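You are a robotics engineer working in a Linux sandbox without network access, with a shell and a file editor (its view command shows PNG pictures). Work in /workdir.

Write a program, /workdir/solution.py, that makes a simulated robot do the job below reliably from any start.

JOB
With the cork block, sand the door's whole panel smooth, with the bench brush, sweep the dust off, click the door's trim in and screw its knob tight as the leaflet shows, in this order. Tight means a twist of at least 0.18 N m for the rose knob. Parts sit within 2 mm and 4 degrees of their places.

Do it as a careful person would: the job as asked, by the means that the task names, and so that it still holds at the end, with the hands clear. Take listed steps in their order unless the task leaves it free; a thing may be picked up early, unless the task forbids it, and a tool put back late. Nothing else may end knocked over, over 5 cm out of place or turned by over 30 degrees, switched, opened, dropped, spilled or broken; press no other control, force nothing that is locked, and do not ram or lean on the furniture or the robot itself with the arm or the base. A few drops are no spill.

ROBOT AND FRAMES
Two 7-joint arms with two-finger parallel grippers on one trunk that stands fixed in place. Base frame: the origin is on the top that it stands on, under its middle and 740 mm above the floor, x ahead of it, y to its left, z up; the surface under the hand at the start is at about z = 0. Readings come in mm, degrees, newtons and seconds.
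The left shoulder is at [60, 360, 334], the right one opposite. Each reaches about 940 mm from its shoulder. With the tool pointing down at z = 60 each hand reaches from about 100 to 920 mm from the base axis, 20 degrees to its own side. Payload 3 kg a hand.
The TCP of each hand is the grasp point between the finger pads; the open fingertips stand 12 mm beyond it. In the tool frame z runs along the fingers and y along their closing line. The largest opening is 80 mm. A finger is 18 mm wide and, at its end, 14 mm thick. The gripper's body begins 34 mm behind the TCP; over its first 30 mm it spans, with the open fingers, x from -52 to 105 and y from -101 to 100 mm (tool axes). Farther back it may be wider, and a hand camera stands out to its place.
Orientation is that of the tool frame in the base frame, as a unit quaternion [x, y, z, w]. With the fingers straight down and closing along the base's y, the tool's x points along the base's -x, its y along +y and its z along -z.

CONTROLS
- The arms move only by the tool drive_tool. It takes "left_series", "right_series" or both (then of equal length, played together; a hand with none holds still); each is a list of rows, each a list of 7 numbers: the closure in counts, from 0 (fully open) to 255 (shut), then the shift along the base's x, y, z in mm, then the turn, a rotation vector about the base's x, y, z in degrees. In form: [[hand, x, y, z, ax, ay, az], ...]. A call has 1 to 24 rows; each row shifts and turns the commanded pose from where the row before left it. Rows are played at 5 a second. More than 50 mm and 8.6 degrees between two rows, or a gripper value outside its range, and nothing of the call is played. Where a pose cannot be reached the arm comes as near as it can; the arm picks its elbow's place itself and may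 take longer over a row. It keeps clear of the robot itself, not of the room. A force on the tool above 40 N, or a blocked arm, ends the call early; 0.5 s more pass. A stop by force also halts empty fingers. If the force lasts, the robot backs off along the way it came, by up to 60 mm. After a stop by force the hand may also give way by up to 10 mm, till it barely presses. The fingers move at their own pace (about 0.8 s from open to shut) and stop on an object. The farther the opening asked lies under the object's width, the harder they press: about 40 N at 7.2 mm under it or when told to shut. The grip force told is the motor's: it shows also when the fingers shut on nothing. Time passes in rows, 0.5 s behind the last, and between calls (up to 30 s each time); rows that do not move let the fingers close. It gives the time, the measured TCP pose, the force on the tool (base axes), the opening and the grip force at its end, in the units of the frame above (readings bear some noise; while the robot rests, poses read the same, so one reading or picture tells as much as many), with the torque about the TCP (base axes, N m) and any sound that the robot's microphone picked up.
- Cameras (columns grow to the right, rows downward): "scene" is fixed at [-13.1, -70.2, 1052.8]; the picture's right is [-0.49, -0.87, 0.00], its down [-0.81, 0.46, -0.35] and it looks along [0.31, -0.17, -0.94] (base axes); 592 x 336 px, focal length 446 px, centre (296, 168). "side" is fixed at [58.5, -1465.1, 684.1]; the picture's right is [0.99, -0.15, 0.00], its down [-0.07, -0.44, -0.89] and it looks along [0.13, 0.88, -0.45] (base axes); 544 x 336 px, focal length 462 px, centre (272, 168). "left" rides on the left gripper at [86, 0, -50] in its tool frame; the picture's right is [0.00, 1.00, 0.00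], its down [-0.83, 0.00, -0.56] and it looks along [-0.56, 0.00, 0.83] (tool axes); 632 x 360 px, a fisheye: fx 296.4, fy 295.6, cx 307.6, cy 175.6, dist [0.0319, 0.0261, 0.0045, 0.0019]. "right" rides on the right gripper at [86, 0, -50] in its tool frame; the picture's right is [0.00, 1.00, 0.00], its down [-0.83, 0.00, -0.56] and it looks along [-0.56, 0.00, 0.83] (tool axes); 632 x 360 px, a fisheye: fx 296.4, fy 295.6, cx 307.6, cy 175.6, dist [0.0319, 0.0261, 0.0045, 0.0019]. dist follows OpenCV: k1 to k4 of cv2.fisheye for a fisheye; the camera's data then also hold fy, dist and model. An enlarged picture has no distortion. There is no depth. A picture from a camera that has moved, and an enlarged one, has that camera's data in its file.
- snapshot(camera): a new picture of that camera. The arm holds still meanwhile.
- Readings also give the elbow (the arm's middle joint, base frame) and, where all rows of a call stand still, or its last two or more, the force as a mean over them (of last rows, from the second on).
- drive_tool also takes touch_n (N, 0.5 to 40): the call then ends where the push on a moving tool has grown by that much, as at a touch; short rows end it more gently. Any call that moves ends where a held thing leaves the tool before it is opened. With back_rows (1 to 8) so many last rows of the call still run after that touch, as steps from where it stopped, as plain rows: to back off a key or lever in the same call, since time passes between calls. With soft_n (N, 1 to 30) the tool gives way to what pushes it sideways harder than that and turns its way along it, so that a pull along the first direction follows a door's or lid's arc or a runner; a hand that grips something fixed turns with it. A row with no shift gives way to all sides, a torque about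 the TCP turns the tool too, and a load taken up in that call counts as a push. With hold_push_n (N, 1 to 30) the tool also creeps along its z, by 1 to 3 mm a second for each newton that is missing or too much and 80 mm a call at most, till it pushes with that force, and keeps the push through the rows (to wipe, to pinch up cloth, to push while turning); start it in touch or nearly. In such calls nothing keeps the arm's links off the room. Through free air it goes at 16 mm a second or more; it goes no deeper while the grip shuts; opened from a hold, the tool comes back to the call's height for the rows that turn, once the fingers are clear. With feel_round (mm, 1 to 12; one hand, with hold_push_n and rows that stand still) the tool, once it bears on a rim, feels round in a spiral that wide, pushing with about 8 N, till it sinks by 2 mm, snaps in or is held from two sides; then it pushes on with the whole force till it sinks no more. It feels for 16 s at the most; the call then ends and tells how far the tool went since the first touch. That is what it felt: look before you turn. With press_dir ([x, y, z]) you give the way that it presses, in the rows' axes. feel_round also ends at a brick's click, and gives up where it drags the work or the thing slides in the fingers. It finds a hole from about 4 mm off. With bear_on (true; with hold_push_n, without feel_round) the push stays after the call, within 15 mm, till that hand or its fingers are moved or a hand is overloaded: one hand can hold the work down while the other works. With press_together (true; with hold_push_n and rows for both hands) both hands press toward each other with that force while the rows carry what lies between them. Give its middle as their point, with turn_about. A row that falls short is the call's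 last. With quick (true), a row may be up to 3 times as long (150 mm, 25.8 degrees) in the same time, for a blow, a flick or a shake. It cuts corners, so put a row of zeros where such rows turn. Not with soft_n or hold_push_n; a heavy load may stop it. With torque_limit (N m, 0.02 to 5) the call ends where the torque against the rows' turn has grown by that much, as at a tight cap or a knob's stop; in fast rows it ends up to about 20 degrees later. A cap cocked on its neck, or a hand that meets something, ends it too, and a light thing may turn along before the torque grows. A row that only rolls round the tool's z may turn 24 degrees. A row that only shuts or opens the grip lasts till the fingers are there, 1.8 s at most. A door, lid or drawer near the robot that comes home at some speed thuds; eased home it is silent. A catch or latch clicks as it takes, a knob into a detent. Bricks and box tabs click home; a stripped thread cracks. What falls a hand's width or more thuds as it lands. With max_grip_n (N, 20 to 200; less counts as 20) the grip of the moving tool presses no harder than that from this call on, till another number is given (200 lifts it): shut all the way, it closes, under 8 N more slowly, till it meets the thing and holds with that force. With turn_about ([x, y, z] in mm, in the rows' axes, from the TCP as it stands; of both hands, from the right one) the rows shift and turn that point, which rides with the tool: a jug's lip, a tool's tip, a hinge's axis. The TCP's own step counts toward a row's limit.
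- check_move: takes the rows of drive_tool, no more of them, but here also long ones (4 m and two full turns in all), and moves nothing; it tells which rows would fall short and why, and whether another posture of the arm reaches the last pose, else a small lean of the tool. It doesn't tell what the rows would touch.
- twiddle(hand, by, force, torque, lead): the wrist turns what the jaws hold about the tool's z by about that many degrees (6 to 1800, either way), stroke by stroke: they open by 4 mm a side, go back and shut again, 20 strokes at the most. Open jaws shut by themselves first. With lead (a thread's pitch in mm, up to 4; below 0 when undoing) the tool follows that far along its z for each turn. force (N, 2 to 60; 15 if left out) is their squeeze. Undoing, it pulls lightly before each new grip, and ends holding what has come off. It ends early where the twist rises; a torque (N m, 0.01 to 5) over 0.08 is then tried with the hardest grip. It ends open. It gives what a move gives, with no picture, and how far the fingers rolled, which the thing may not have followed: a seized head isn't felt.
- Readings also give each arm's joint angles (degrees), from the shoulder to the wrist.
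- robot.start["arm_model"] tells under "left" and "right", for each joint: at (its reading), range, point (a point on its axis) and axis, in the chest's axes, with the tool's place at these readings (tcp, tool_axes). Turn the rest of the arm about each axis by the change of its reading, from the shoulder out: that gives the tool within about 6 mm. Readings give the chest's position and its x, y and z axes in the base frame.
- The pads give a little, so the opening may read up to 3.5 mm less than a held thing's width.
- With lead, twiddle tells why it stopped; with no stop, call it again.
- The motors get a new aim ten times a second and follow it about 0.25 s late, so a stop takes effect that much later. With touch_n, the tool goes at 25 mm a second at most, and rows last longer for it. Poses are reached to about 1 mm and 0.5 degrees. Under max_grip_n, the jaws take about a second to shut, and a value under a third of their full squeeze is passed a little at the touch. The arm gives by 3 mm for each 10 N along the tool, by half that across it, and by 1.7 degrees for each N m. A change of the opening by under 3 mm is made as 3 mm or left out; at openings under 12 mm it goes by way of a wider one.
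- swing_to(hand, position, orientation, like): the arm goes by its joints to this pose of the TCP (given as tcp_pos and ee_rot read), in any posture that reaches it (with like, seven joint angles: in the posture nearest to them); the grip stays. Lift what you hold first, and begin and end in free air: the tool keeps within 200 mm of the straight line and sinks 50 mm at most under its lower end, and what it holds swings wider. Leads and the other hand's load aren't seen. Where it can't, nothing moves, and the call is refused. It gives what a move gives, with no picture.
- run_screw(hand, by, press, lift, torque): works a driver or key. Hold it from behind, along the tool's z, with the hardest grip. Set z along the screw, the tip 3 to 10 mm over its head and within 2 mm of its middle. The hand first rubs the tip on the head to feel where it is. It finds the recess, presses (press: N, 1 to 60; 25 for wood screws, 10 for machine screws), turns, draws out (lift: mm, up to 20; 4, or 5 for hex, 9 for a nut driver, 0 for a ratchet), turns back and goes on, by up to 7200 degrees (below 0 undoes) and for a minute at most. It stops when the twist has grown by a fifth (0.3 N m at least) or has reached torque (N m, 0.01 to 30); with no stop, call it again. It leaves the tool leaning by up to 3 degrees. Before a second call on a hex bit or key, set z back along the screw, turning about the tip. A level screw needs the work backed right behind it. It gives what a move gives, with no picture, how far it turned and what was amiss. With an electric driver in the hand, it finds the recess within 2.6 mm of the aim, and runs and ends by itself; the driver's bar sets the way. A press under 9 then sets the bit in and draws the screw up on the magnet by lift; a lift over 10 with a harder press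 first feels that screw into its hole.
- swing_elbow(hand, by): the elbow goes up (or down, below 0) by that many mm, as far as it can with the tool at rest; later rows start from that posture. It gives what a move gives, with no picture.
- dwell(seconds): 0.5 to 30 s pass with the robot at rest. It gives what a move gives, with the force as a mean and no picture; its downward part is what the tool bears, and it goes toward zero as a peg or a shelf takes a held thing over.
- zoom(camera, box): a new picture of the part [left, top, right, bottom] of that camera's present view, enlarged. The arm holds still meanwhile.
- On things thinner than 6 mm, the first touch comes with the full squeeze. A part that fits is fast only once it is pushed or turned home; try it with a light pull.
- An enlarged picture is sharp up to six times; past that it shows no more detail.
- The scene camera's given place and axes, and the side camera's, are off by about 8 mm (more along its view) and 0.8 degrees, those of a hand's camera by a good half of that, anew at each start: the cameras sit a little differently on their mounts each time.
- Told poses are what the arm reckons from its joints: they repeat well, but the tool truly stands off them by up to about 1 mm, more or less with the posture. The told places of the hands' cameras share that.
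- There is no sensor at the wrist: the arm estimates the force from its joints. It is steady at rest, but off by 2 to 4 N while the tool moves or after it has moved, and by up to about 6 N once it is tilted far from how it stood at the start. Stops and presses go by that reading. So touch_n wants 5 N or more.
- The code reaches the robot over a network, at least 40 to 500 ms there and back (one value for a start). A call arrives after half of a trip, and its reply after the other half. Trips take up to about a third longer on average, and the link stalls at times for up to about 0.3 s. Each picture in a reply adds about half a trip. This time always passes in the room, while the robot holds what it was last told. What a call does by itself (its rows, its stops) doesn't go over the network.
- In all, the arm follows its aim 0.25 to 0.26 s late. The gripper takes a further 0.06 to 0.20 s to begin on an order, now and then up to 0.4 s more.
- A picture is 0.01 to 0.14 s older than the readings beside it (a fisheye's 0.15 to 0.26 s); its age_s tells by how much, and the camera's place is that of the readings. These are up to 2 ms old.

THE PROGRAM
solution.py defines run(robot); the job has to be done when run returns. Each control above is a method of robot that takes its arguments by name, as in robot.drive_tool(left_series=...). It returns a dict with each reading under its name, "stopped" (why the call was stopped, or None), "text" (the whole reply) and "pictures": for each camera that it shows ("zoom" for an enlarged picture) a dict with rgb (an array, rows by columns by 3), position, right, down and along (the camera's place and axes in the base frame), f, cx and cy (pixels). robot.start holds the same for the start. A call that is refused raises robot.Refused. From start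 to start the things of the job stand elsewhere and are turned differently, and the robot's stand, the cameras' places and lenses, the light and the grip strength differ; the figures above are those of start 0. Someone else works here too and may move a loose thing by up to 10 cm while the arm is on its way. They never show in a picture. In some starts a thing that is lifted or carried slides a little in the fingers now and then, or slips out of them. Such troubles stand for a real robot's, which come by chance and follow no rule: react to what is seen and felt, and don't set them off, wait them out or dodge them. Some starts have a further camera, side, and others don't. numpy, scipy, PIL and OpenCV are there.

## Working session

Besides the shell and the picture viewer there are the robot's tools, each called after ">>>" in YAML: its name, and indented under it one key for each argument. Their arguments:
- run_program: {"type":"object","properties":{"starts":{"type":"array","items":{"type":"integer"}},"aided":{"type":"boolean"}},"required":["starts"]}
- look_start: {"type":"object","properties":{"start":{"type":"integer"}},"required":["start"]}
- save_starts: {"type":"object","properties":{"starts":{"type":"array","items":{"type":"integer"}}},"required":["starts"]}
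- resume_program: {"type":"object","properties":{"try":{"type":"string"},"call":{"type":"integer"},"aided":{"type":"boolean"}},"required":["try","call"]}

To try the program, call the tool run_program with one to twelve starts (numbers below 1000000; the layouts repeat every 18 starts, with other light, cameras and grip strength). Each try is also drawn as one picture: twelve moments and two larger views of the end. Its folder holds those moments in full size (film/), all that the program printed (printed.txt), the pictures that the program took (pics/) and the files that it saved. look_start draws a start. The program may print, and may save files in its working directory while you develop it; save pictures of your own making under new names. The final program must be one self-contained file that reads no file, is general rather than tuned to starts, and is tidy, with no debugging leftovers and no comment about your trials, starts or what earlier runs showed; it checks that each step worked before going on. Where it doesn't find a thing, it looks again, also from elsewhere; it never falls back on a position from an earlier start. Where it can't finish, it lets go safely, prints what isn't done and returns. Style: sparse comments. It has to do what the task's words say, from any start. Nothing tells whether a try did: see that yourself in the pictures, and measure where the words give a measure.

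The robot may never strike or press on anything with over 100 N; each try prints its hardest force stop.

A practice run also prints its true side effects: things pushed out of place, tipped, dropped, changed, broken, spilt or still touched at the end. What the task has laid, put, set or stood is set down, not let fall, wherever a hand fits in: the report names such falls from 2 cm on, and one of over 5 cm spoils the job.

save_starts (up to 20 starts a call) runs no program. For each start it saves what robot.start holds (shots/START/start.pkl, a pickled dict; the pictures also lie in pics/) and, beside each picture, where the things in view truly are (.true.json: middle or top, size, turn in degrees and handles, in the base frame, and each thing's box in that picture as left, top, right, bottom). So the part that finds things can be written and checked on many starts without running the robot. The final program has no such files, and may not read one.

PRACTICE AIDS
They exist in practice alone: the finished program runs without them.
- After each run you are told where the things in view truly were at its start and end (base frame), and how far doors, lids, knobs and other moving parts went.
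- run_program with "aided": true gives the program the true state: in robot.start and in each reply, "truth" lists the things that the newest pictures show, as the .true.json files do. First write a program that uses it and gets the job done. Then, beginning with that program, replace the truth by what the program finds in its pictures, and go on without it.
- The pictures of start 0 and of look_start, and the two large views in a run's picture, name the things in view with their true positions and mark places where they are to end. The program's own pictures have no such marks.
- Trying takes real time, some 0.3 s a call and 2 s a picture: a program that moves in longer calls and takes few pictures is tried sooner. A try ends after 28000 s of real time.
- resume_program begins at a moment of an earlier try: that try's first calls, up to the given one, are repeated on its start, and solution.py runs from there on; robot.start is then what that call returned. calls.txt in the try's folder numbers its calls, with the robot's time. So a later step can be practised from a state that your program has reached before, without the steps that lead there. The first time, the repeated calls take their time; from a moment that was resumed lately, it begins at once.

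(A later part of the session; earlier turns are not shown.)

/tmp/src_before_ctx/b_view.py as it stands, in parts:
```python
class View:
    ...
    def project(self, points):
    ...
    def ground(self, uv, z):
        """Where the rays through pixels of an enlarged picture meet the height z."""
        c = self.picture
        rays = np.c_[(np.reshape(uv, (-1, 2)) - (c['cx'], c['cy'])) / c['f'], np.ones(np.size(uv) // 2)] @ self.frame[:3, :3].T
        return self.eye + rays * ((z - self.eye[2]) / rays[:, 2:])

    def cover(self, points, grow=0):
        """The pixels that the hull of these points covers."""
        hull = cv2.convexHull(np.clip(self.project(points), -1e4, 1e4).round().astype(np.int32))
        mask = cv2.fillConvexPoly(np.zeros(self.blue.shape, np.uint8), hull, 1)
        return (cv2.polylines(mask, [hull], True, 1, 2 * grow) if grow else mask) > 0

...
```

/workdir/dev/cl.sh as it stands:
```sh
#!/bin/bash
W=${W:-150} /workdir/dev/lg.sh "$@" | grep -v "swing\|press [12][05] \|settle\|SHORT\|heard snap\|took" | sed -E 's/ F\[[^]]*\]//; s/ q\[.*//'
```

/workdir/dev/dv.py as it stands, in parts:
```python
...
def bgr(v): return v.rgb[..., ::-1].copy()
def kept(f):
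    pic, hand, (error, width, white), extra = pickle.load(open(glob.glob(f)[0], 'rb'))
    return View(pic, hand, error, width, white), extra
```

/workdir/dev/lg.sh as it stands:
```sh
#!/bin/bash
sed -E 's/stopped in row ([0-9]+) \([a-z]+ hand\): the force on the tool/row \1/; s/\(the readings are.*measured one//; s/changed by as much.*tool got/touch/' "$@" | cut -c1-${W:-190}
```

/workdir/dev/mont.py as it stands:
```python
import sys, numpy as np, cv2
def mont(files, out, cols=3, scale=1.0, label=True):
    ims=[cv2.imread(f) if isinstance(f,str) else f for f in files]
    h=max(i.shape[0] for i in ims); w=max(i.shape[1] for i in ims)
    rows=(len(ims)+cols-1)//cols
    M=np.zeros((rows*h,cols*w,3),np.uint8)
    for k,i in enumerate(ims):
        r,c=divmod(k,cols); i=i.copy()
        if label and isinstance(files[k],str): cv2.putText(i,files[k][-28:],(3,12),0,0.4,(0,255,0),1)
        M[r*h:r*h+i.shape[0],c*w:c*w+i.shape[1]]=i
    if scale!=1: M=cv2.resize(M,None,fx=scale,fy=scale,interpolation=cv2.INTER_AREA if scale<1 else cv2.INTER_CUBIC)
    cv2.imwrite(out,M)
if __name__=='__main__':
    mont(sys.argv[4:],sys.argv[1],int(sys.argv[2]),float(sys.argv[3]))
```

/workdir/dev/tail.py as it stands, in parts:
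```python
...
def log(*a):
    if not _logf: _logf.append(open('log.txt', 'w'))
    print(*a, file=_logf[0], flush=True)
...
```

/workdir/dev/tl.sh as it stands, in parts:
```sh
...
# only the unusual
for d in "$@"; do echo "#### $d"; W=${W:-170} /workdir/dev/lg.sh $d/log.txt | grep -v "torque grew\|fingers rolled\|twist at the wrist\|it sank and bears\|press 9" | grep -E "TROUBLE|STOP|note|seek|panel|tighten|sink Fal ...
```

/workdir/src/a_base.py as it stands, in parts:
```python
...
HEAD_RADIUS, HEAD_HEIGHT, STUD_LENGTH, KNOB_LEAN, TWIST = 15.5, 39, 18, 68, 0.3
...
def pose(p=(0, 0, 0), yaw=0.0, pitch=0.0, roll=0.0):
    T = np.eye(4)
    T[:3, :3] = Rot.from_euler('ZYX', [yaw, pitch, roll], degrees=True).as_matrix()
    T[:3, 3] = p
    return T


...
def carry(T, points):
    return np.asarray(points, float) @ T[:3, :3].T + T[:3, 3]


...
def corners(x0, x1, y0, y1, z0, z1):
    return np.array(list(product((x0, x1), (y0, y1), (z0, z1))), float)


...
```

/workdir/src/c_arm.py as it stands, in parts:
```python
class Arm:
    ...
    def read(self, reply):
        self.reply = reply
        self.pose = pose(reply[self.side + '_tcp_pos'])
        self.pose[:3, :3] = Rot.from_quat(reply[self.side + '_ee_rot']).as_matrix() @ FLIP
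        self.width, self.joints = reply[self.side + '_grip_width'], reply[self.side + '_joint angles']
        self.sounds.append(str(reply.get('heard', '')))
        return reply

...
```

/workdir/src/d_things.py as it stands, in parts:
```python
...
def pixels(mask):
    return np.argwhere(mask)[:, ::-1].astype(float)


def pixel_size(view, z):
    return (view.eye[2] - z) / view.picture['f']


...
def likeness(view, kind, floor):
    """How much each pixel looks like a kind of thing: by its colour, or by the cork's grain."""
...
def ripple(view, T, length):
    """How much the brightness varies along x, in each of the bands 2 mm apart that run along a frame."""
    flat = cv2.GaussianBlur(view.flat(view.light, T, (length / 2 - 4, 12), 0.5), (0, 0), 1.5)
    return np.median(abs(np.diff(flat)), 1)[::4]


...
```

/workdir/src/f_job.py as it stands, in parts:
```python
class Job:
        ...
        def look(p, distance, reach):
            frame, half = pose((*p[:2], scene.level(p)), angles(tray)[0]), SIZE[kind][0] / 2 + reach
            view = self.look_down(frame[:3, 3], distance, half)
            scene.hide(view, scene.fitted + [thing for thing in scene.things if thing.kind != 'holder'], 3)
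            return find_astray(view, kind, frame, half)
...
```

View /workdir/dev/m1.png

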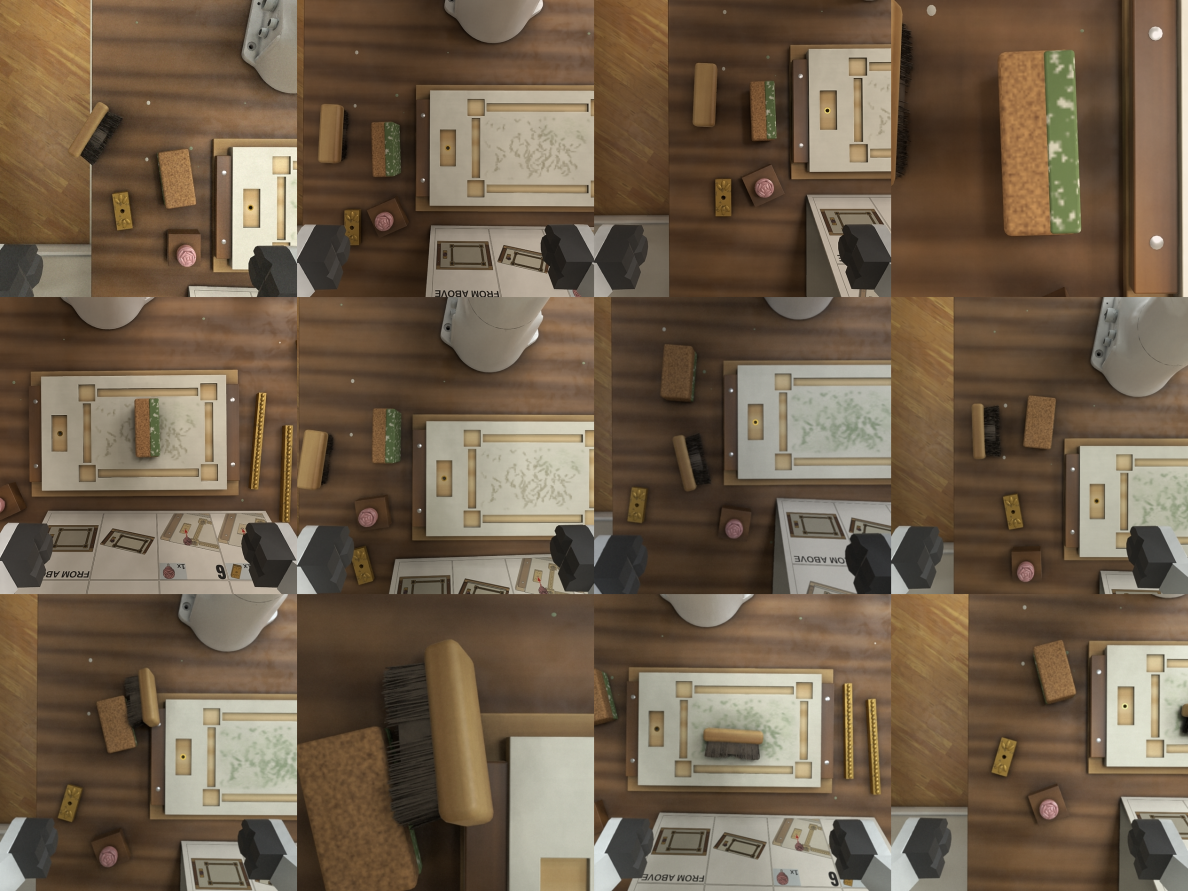

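```bash
cd /workdir; for s in 0 11 5 6 13; do echo "## $s"; W=110 dev/cl.sh runs/041_start$s/log.txt | awk '/dropped knob/{p=1} /RESULT/{p=0} p' | grep -E "seek|truth|TROUBLE|lowered|picked|plan" | head -19 | tr '\n' ';' | sed -E 's/ +/ /g; s/ [rl] t[0-9]+ p[^;]* w/ w/g; s/picked up [^;]*dz/pick/g'; echo; done; for s in 5 6 13; do ls runs/041_start$s/0[4-9]*[kye].pkl | tr '\n' ' ' | sed 's/runs\/041_start[0-9]*.0//g; s/.pkl//g'|cut -c1-330; echo; done
```

```text
## 0
TROUBLE Failed('scripted drop') w54.7; seek knob [ 290.6 -398.1 30. ] -85 not upright; truth ([289.0, -385.0, 43.0], -172.0, 91); pick -0.2 w2; lowered 2.8 w30.0; seek knob [ 358.1 -282.6 30. ] 94 not upright; truth ([359.0, -297.0, 46.0], 5.0, 90); pick 0.1 w29.8 ; lowered 2.8 w29.5; lowered 16.7 w29.5; lowered 1.9 w29.8; seek knob [ 358. -290.5 30. ] 95 not upright; truth ([359.0, -303.0, 42.0], 26.0, 67); pick -0.1 w29.8; lowered 12.6 w29.8;
## 11
TROUBLE Failed('scripted drop') w54.6; seek knob [ 325.3 -557.1 -0. ] 0 not upright; truth ([328.0, -563.0, 12.0], 59.0, 68); pick -0.5 w31.5; lowered -0.2 w31.5; seek knob [ 364.5 -289.2 30. ] 0 not upright; truth ([367.0, -281.0, 42.0], 150.0, 68); pick 0.6 w31.8 ; lowered 0.2 w31.8; seek knob [ 358.6 -289.2 30. ] -180 not upright; truth ([355.0, -282.0, 42.0], -122.0, 68); pick 0.1 w31.8 q; lowered 0.3 w31.8; seek knob [ 358.9 -289.9 30. ] -132 not upright; truth ([367.0, -280.0, 42.0], 150.0, 68); pick -0.4 w29; lowered 0.0 w29.7; seek knob [ 361.5 -284.2 30. ] 90 not upright; truth ([361.0, -297.0, 42.0], 12.0, 68);
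## 5
TROUBLE Failed('scripted drop') w54.8; seek knob [ 351.5 -563.3 -0. ] 5 not upright; truth ([341.0, -566.0, 22.0], 19.0, 137); pick 0.0 w30.0 ; lowered 0.0 w30.0; seek knob [ 349.5 -287.1 30. ] -175 not upright; truth ([351.0, -294.0, 52.0], 122.0, 137); pick -0.9 w29; lowered -0.3 w29.4; seek knob [ 362. -286.6 30. ] 0 not upright; truth ([352.0, -284.0, 52.0], 29.0, 137); pick -0.5 w30.7; lowered -0.5 w30.7; seek knob [ 355.5 -287.1 30. ] -175 not upright; truth ([356.0, -294.0, 52.0], 119.0, 137); pick 0.3 w29.; lowered -0.1 w29.7; seek knob [ 359.3 -291.1 30. ] -85 not upright; truth ([352.0, -284.0, 52.0], 23.0, 137);
## 6
TROUBLE Failed('scripted drop') w55.0; seek knob [ 363.3 -567.6 -0. ] -90 not upright; truth ([356.0, -568.0, 22.0], -28.0, 137);TROUBLE Failed('the fingers did not close on the knob') r t617 p[ 363.6 -566.3 43.3] a[89.8 27.9 -0.1] F[-2 ; seek knob [ 361.6 -567.9 -0. ] 90 not upright; truth ([358.0, -577.0, 22.0], -19.0, 137); pick 0.6 w30.8 ; lowered 4.0 w30.8; seek knob [ 365.9 -285.1 30. ] 90 not upright; truth ([366.0, -296.0, 52.0], -20.0, 137);TROUBLE Failed('the fingers did not close on the knob') r t691 p[ 366.6 -285. 72.4] a[89.9 43.2 -0. ] F[-4 ; seek knob [ 368.7 -288.1 30. ] -0 not upright; truth ([366.0, -296.0, 52.0], -20.0, 136);TROUBLE Failed('the fingers did not close on the knob') r t724 p[ 368.6 -288. 84.9] a[-0.2 19.9 -0.3] F[ 0 ;
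## 13
TROUBLE Failed('scripted drop') w54.6; seek knob [ 471. -472.2 -0. ] 90 upright; truth ([471.0, -469.0, 25.0], -124.0, 180);plan knob right cost 1 at [ 464. -456. 8.] 0 grip [ 0. 0. 42.] [ 0. 10.] 49 to [ 335. -447.] 0;TROUBLE Failed('the knob is no longer where it was seen') r t557 p[ 464.6 -455.1 160.4] a[ 0.1 10. 0.2] F[0; seek knob [ 470.6 -467.2 26. ] 90 upright; truth ([471.0, -469.0, 25.0], -124.0, 180);plan knob right cost 1 at [ 465. -456. 8.] 0 grip [ 0. 0. 42.] [ 0. 10.] 49 to [ 335. -447.] 0;TROUBLE Failed('the knob is no longer where it was seen') r t579 p[ 464.9 -456.3 160.4] a[-0.2 10.4 -0.1] F[0; seek knob [ 470.8 -467.3 26. ] 90 upright; truth ([471.0, -469.0, 25.0], -124.0, 180);plan knob right cost 1 at [ 465. -456. 8.] 0 grip [ 0. 0. 42.] [ 0. 10.] 49 to [ 335. -447.] 0;TROUBLE Failed('the fingers did not close on the knob') r t614 p[ 460.9 -465.9 50.6] a[-0.2 10. -0. ] F[0 0;
40_survey 41_take 42_look 43_look 44_look 45_look 46_survey 47_take 49_survey 50_take 51_look 52_look 53_look 54_look 55_look 56_look 57_look 58_look 59_look 60_look 61_look 62_look 63_look 64_look 65_look 66_look 67_look 68_look 69_look 70_look 71_look 72_look 73_look 74_look 75_look 76_look 77_look 78_look 79_look 80_look 81_l

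40_survey 41_take 42_look 43_look 44_look 45_look 46_survey 47_take 48_look 49_look 50_survey 51_take 53_survey 54_take 55_look 56_look 57_look 58_look 59_look 60_look 61_look 62_look 

40_survey 41_take 42_look 43_look 44_look 45_look 46_survey 47_take 49_survey 50_take 51_look 52_look 53_survey 54_take 55_look 56_look 57_survey 58_take 59_look 60_look 61_survey 62_take 
```

```bash
cd /workdir; cat > /tmp/k2.py <<'E'
exec(open('/workdir/dev/dv.py').read())
R='runs/041_start'
fs=[R+'5/052_look.pkl',R+'5/054_look.pkl',R+'5/056_look.pkl',R+'6/056_look.pkl',R+'6/060_look.pkl',R+'13/052_look.pkl',R+'11/060_look.pkl',R+'11/062_look.pkl',R+'11/064_look.pkl',R+'11/068_look.pkl']+sorted(glob.glob(R+'0/*look.pkl'))[-5::2][:2]
ims=[]
for f in fs:
    v,ex=kept(f); ims.append(bgr(v))
mont(ims,'dev/m1.png',4,0.42)
E
python3 /tmp/k2.py
```

```text
(no output)
```

View /workdir/dev/m1.png

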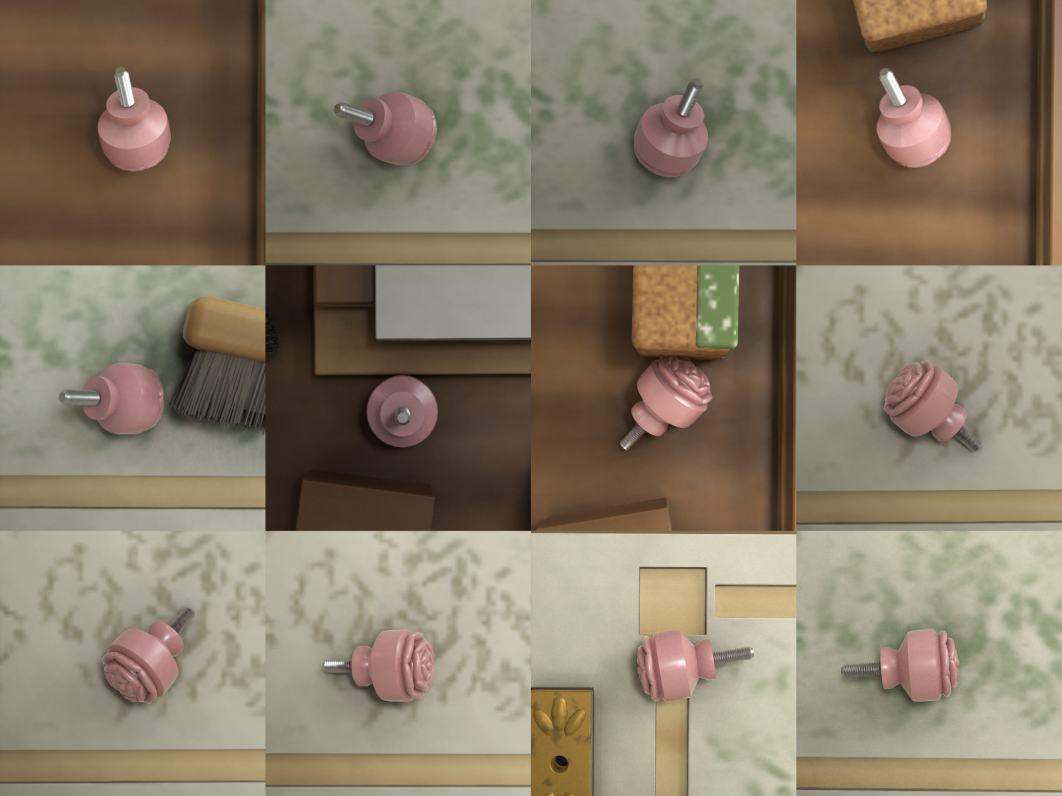

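```bash
cd /workdir; cat > /tmp/k3.py <<'E'
exec(open('/workdir/dev/dv.py').read())
import re
KNOB_PROFILE=((18,8),(20,8),(30,15.5),(42,15.5),(46,13),(50,6))
def fit_knob(view, image, p):
    around = np.radians(np.arange(0, 360, 7.5))
    u = np.c_[np.cos(around), np.sin(around)]
    model = np.concatenate([np.c_[r * u, np.full(len(u), z - HEAD_HEIGHT)] for z, r in KNOB_PROFILE])
    pink = view.ground(pixels(image > 0.5), p[2])[:, :2]
    seen = (pink[norm(pink - p[:2], axis=1) < 30] @ u.T).max(0)
    fits = []
    for tilt, yaw in product((0, 68, 90, 137,180), range(0, 360, 4)):
        drawn = view.ground(view.project(carry(pose(p, yaw, tilt), model)), p[2])[:, :2]
        shift, error = np.linalg.lstsq(np.c_[u, np.ones(len(u))], seen - (drawn @ u.T).max(0), rcond=None)[:2]
        fits.append((error[0], tilt, yaw, shift))
    return fits
def cases(run, kind):
    txt=open(run+'/log.txt').read()
    return re.findall(r'seek %s \[(.*?)\] .*?\n(?:\s+truth \((.*)\))?'%kind,txt)
if __name__=='__main__':
  for run in ['runs/041_start%d'%s for s in (0,11,5,6,13)]+['runs/039_start26']:
    cs=cases(run,'knob'); fs=sorted(glob.glob(run+'/*look.pkl'))[-2*len(cs):][1::2]
    for (p,t),f in list(zip(cs,fs))[:5]:
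        v,ex=kept(f); p=np.array(p.split(),float); lvl=p[2]; p[2]+=16
        fits=fit_knob(v,likeness(v,'knob',lvl),p)
        b=min(fits,key=lambda f:f[0]); per=[min(f[0] for f in fits if f[1]==k) for k in (0,68,90,137,180)]
        q=p+[*b[3][:2],0]
        print(f[-15:-9],b[1],b[2],q.round(),'%.1f'%b[3][2],np.round(per,1),'rip %.3f'%ripple(v,pose(q),30)[2:11].mean(),'|',t)
E
python3 /tmp/k3.py
cat > /tmp/k4.py <<'E'
exec(open('/workdir/dev/dv.py').read())
R='runs/041_start'
fs=[R+'0/022_look.pkl',R+'5/022_look.pkl',R+'13/022_look.pkl',R+'6/023_look.pkl',R+'6/024_look.pkl',R+'11/034_look.pkl',R+'1/017_look.pkl',R+'1/018_look.pkl']
ims=[]
for f in fs:
    v,ex=kept(f); im=bgr(v)
    dark=(v.warm<0.4)&(v.light<np.percentile(v.light,98)-1.0)&~v.hidden
    green=(v.yellow>0.5)&(v.logs[...,0]<v.light)&~v.hidden
    im[dark]=(255,0,0); im[green]=(0,0,255); ims.append(im)
mont(ims,'dev/m1.png',4,0.42)
E
python3 /tmp/k4.py
```

```text
t0/052 90 280 [ 291. -399.   46.] -0.3 [60.2 20.7 15.8 30.5 60.2] rip 0.010 | [289.0, -385.0, 43.0], -172.0, 91
t0/054 90 96 [ 358. -282.   46.] -0.1 [64.2 23.3 17.7 31.9 64.2] rip 0.007 | [359.0, -297.0, 46.0], 5.0, 90
t0/056 68 96 [ 358. -290.   46.] 0.3 [86.4 24.2 32.8 34.1 86.4] rip 0.013 | [359.0, -303.0, 42.0], 26.0, 67
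11/060 68 136 [ 320. -555.   16.] 0.6 [87.  28.9 44.7 35.4 87. ] rip 0.030 | [328.0, -563.0, 12.0], 59.0, 68
11/062 68 228 [ 359. -291.   46.] 0.3 [75.3 20.2 26.5 29.5 75.3] rip 0.019 | [367.0, -281.0, 42.0], 150.0, 68
11/064 68 320 [ 365. -291.   46.] 0.3 [82.4 24.3 31.3 28.3 82.4] rip 0.028 | [355.0, -282.0, 42.0], -122.0, 68
11/066 68 228 [ 359. -291.   46.] 0.3 [74.9 19.7 27.  30.8 74.9] rip 0.020 | [367.0, -280.0, 42.0], 150.0, 68
11/068 68 92 [ 361. -284.   46.] 0.3 [79.4 22.6 29.1 34.6 79.4] rip 0.011 | [361.0, -297.0, 42.0], 12.0, 68
t5/052 137 12 [ 350. -563.   16.] 0.3 [47.3 15.2 23.9 13.1 47.3] rip 0.012 | [341.0, -566.0, 22.0], 19.0, 137
t5/054 137 72 [ 354. -285.   46.] -0.1 [58.5 23.2 31.  17.3 58.5] rip 0.005 | [351.0, -294.0, 52.0], 122.0, 137
t5/056 137 336 [ 360. -288.   46.] -0.1 [56.9 23.6 33.1 19.6 56.9] rip 0.018 | [352.0, -284.0, 52.0], 29.0, 137
t5/058 137 68 [ 360. -285.   46.] -0.1 [59.3 23.9 31.5 17.8 59.3] rip 0.005 | [356.0, -294.0, 52.0], 119.0, 137
t5/060 137 332 [ 360. -289.   46.] -0.1 [57.5 23.7 33.7 19.9 57.5] rip 0.016 | [352.0, -284.0, 52.0], 23.0, 137
t6/056 137 24 [ 365. -563.   16.] 0.3 [50.9 16.2 23.9 12.8 50.9] rip 0.011 | [356.0, -568.0, 22.0], -28.0, 137
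t6/058 137 60 [ 363. -569.   16.] 0.3 [49.7 16.2 24.4 13.5 49.7] rip 0.006 | [358.0, -577.0, 22.0], -19.0, 137
t6/060 137 88 [ 366. -286.   46.] -0.1 [61.3 24.7 32.1 20.  61.3] rip 0.004 | [366.0, -296.0, 52.0], -20.0, 137
t6/062 137 92 [ 366. -286.   46.] -0.1 [62.6 25.3 33.2 20.7 62.6] rip 0.004 | [366.0, -296.0, 52.0], -20.0, 136
13/052 137 12 [ 473. -469.   16.] -0.8 [ 8.1 14.6 14.2  7.4  8.1] rip 0.017 | [471.0, -469.0, 25.0], -124.0, 180
13/056 0 300 [ 470. -470.   42.] -1.1 [ 6.4 22.7 13.8 17.5  6.4] rip 0.020 | [471.0, -469.0, 25.0], -124.0, 180
13/060 137 324 [ 473. -471.   42.] -2.5 [10.4 17.1 20.6  8.5 10.4] rip 0.021 | [471.0, -469.0, 25.0], -124.0, 180
26/053 0 0 [ 532. -581.   42.] 0.1 [ 2.  15.2 15.3  3.8  2.1] rip 0.018 | 
26/055 0 220 [ 360. -286.   46.] 1.4 [ 0.6 24.1 22.3 15.3  0.6] rip 0.026 | 
```

View /workdir/dev/m1.png

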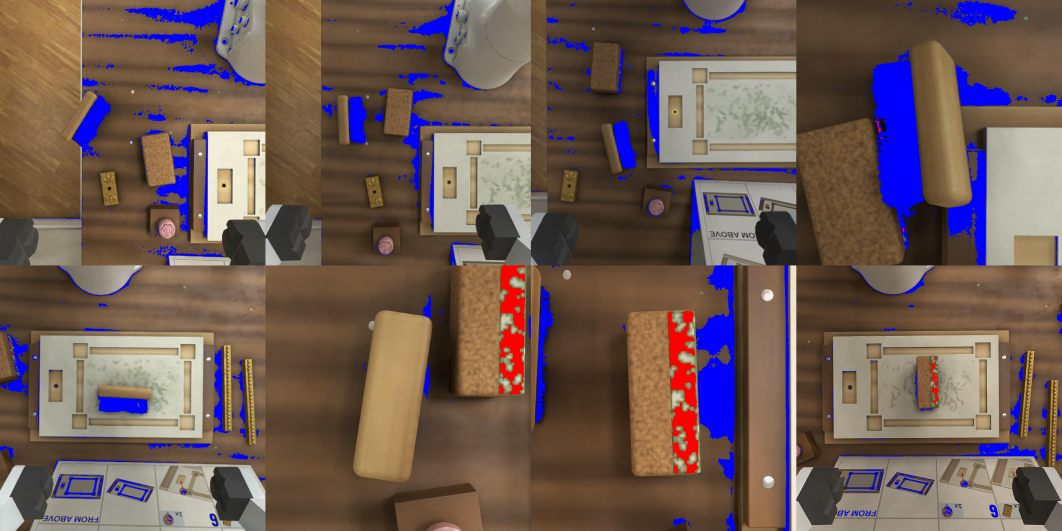

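```bash
cd /workdir; cat > /tmp/k5.py <<'E'
__name__='x'
exec(open('/tmp/k3.py').read())
around = np.radians(np.arange(0, 360, 7.5)); u = np.c_[np.cos(around), np.sin(around)]
S=[]
for run in ['runs/041_start%d'%s for s in (0,11,5,6,13)]+['runs/039_start26']:
    cs=cases(run,'knob'); fs=sorted(glob.glob(run+'/*look.pkl'))[-2*len(cs):][1::2]
    for (p,t),f in list(zip(cs,fs))[:4]:
        v,ex=kept(f); p=np.array(p.split(),float); lvl=p[2]; p[2]+=16
        im=likeness(v,'knob',lvl); fits=fit_knob(v,im,p); tilt=eval(t)[2] if t else 0
        tilt=min((0,68,90,137,180),key=lambda k:abs(k-tilt)); b=min((f for f in fits if f[1]==tilt),key=lambda f:f[0])
        p=p+[*b[3][:2],0]
        pink = v.ground(pixels(im > 0.5), p[2])[:, :2]
        S.append((v,p,tilt,b[2],(pink[norm(pink - p[:2], axis=1) < 30] @ u.T).max(0)))
        if tilt in(0,180):
            m=v.cover(carry(pose(p),corners(-2,2,-2,2,8,39))); y=cv2.GaussianBlur(v.yellow,(0,0),1/pixel_size(v,lvl))
            print(tilt,np.percentile(y[m],(50,90,100)),np.percentile(v.warm[m],(0,10,50)), (v.rgb[m][:,0]>250).mean())
def res(x):
    prof=x[:10].reshape(5,2); out=[]
    model = np.concatenate([np.c_[r * u, np.full(len(u), z - HEAD_HEIGHT)] for z, r in prof])
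    for (v,p,tilt,yaw,seen),dy in zip(S,x[10:]):
        drawn = v.ground(v.project(carry(pose(p, yaw+dy, tilt), model)), p[2])[:, :2]
        d=seen-(drawn@u.T).max(0); A=np.c_[u,np.ones(len(u))]; c=np.linalg.lstsq(A,d,rcond=None)[0]
        out+= [d-A@c,[c[2]*0.5]]
    return np.concatenate(out+[[(x[8]-50)*3,(x[5]-15.5)*3]])
x0=np.r_[18,8,30,15.5,42,15.5,46,13,50,6,np.zeros(len(S))]
r=least_squares(res,x0); print(r.x[:10].round(1), r.x[10:].round(), (r.fun[:-2].reshape(len(S),-1)**2).sum(1).round(1))
E
python3 /tmp/k5.py
cat > /tmp/k4.py <<'E'
exec(open('/workdir/dev/dv.py').read())
R='runs/041_start'
fs=[R+'0/022_look.pkl',R+'5/022_look.pkl',R+'13/022_look.pkl',R+'6/023_look.pkl',R+'6/024_look.pkl']
for f,c in zip(fs,[(118,140),(390-297,120),(690-594,460-297),(405-297,740-594),(733-594,748-594)]):
    v,ex=kept(f); x,y=(np.array(c)/0.47).astype(int); x-=(0,0,0,0,0)[0]
    if f.endswith('0/022_look.pkl'): x,y=int(100/0.47),int(140/0.47)
    s=np.s_[y-8:y+8,x-6:x+6]
    print(v.rgb[s].mean((0,1)).round(),np.percentile(v.warm[s],(10,50,90)),np.percentile(v.light[s],(10,50,90))-np.percentile(v.light,98),'bench warm',np.percentile(v.warm[(v.light<np.percentile(v.light,98)-1)&~v.hidden],(2,5,10,50)))
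E
python3 /tmp/k4.py
```

```text
180 [-0.07 -0.04 -0.03] [-0.09 -0.08 -0.03] 0.0
180 [-0.09 -0.06 -0.06] [-0.09 -0.09 -0.05] 0.0
180 [-0.09 -0.06 -0.06] [-0.09 -0.09 -0.05] 0.0
0 [-0.18 -0.13 -0.11] [-0.1  -0.09  0.03] 0.8794202898550725
0 [-0.36 -0.28 -0.25] [-0.05  0.09  0.21] 0.11717709720372836
[17.1  8.6 29.8 15.  40.5 15.3 45.6 14.  50.   8.8] [   -0.    -1.    -1.     0.     1.    -3.     1.     0.     1.    -1.    -2.     2.     0.    -0.    -1.   117. -1374.  -452.   255.  1055.] [ 2.5  2.3  2.5  8.2  1.1  1.6  1.1  0.9  1.8  1.7  1.8  1.   1.2  1.9  2.2  6.5  6.6 10.7  2.4  1.3]
[69. 62. 52.] [0.13 0.14 0.16] [-1.5  -1.3  -1.14] bench warm [0.16 0.27 0.34 0.46]
[86. 70. 48.] [0.25 0.45 0.54] [-2.15 -0.99 -0.43] bench warm [0.21 0.32 0.37 0.46]
[79. 66. 51.] [0.15 0.39 0.46] [-1.47 -1.18 -0.54] bench warm [0.22 0.33 0.4  0.48]
[57. 51. 42.] [0.18 0.19 0.2 ] [-1.33 -1.3  -1.26] bench warm [0.18 0.19 0.21 0.46]
[78. 71. 61.] [0.13 0.14 0.16] [-1.15 -1.07 -1.03] bench warm [0.12 0.17 0.31 0.47]
```

```bash
cd /workdir; W=150 dev/lg.sh runs/041_start6/log.txt | awk '/dropped plate/{p=1} /dropped knob/{p=0} p' | sed -E 's/ q\[.*//' | grep -v score;  W=150 dev/lg.sh runs/041_start1/log.txt | grep -B3 -A2 "STOP" | sed -E 's/ q\[.*//' | grep -v score
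```

```text
#### dropped plate 2 r t435 p[ 382.  -557.7   72.4] a[-16.2   9.9  -0. ] F[ 1 -1 -1] w52.3
TROUBLE Failed('scripted drop') r t435 p[ 382.  -557.7   72.4] a[-16.2   9.9  -0. ] F[ 1 -1 -1] w52.3
== call 237 t438 retrieve plate
  seek plate [ 399.5 -597.9   -0. ] 165 upright
     truth ([399.0, -598.0, 6.0], -105.0, 0)
  picked up [ 0.  0. 18.] [180.  20.] dz 0.1 r t464 p[ 399.4 -597.6   43.1] a[-14.7  20.4  -0.2] F[ 1  0 -1] w26.9
   SHORT [ 360. -284.   70.] [90. 20.  0.] r t468 p[ 361.7 -283.9   73.8] a[90.1 19.4  0.5] F[-1 -4 15] w26.9
  lowered 25.8 r t469 p[ 361.2 -283.4   73.7] a[89.9 19.3  0.2] F[-1  0  4] w26.9
    swing r t481 p[ 402.1 -284.1  390.3] a[-0.3 33.8 -0.1] F[-1  2 -1] w44.1
  seek plate [ 364.  -294.1   30. ] 86 upright
     truth ([363.0, -296.0, 50.0], -2.0, 27)
== call 265 t486 (('plate', 0, -163, 0),)
plan plate right cost 11 at [ 361. -294.   30.] 89 grip [ 0.  0. 17.] [ 0. 10.] 46 to [ 335. -447.] -0
TROUBLE Failed('the plate is no longer where it was seen') r t499 p[ 360.  -294.4  157.4] a[89.1 10.3  0. ] F[0 1 0] w80.0
== call 274 t501 retrieve plate
  seek plate [ 363.  -294.4   30. ] 90 upright
     truth ([363.0, -296.0, 50.0], -2.0, 27)
== call 282 t513 (('plate', 0, -163, 0),)
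plan plate right cost 10 at [ 361. -296.   30.] 89 grip [ 0.  0. 19.] [ 0. 28.] 46 to [ 335. -447.] -0
  took, close-up shift [3.6 7.8 0. ] r t535 p[ 364.  -288.1   73.3] a[84.9 28.4 -0. ] F[-1  3 -1] w26.9
    sight part [-3.58  0.23 -0.3 ] [-0.09 -0.12  0.07] mouth [ 0.35  0.33 -0.12] [ 0.   -0.   -0.01]
    settle miss [ 0.18  0.17 -0.82] [ 0.23  0.36 -0.01] z 52.5
    sink True 4.4 r t548 p[ 339.6 -447.    45.1] a[ 0.1 28.2 -0.1] F[-1 -1 -1] w26.9
    press 12  r t556 p[ 333.6 -446.4   52.7] a[ 0.1 28.2  0. ] F[-4  1 11] w0.0
RESULT True
== call 307 t558 set_knob
plan knob right cost 1 at [ 510. -579.    8.] 0 grip [ 0.  0. 43.] [-30.  20.] 49 to [ 335. -447.] 0
  took, close-up shift [ 0.9 -0.6  0. ] r t583 p[ 510.8 -579.8   76.6] a[-30.   20.3  -0.1] F[-1 -2 -4] w29.6
  seek brush [ 315.5 -568.7   -0. ] -4 not upright
     truth ([317.0, -560.0, 25.0], -4.0, 0)
  picked up [20.  0. 26.] [0. 0.] dz -0.1 r t261 p[ 335.6 -570.3   51.2] a[-3.6 -0.1  0.1] F[-1  0 -1] w35.6
   STOP row 19 passed its limit at 69 N  r t266 p[ 363.7 -259.3   99.7] a[90.3 -0.3 -0.2] F[1 0 3] w27.8
TROUBLE Failed('the brush slipped out of the fingers') r t266 p[ 363.7 -259.3   99.7] a[90.3 -0.3 -0.2] F[1 0 3] w27.8
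== call 159 t269 retrieve brush
```

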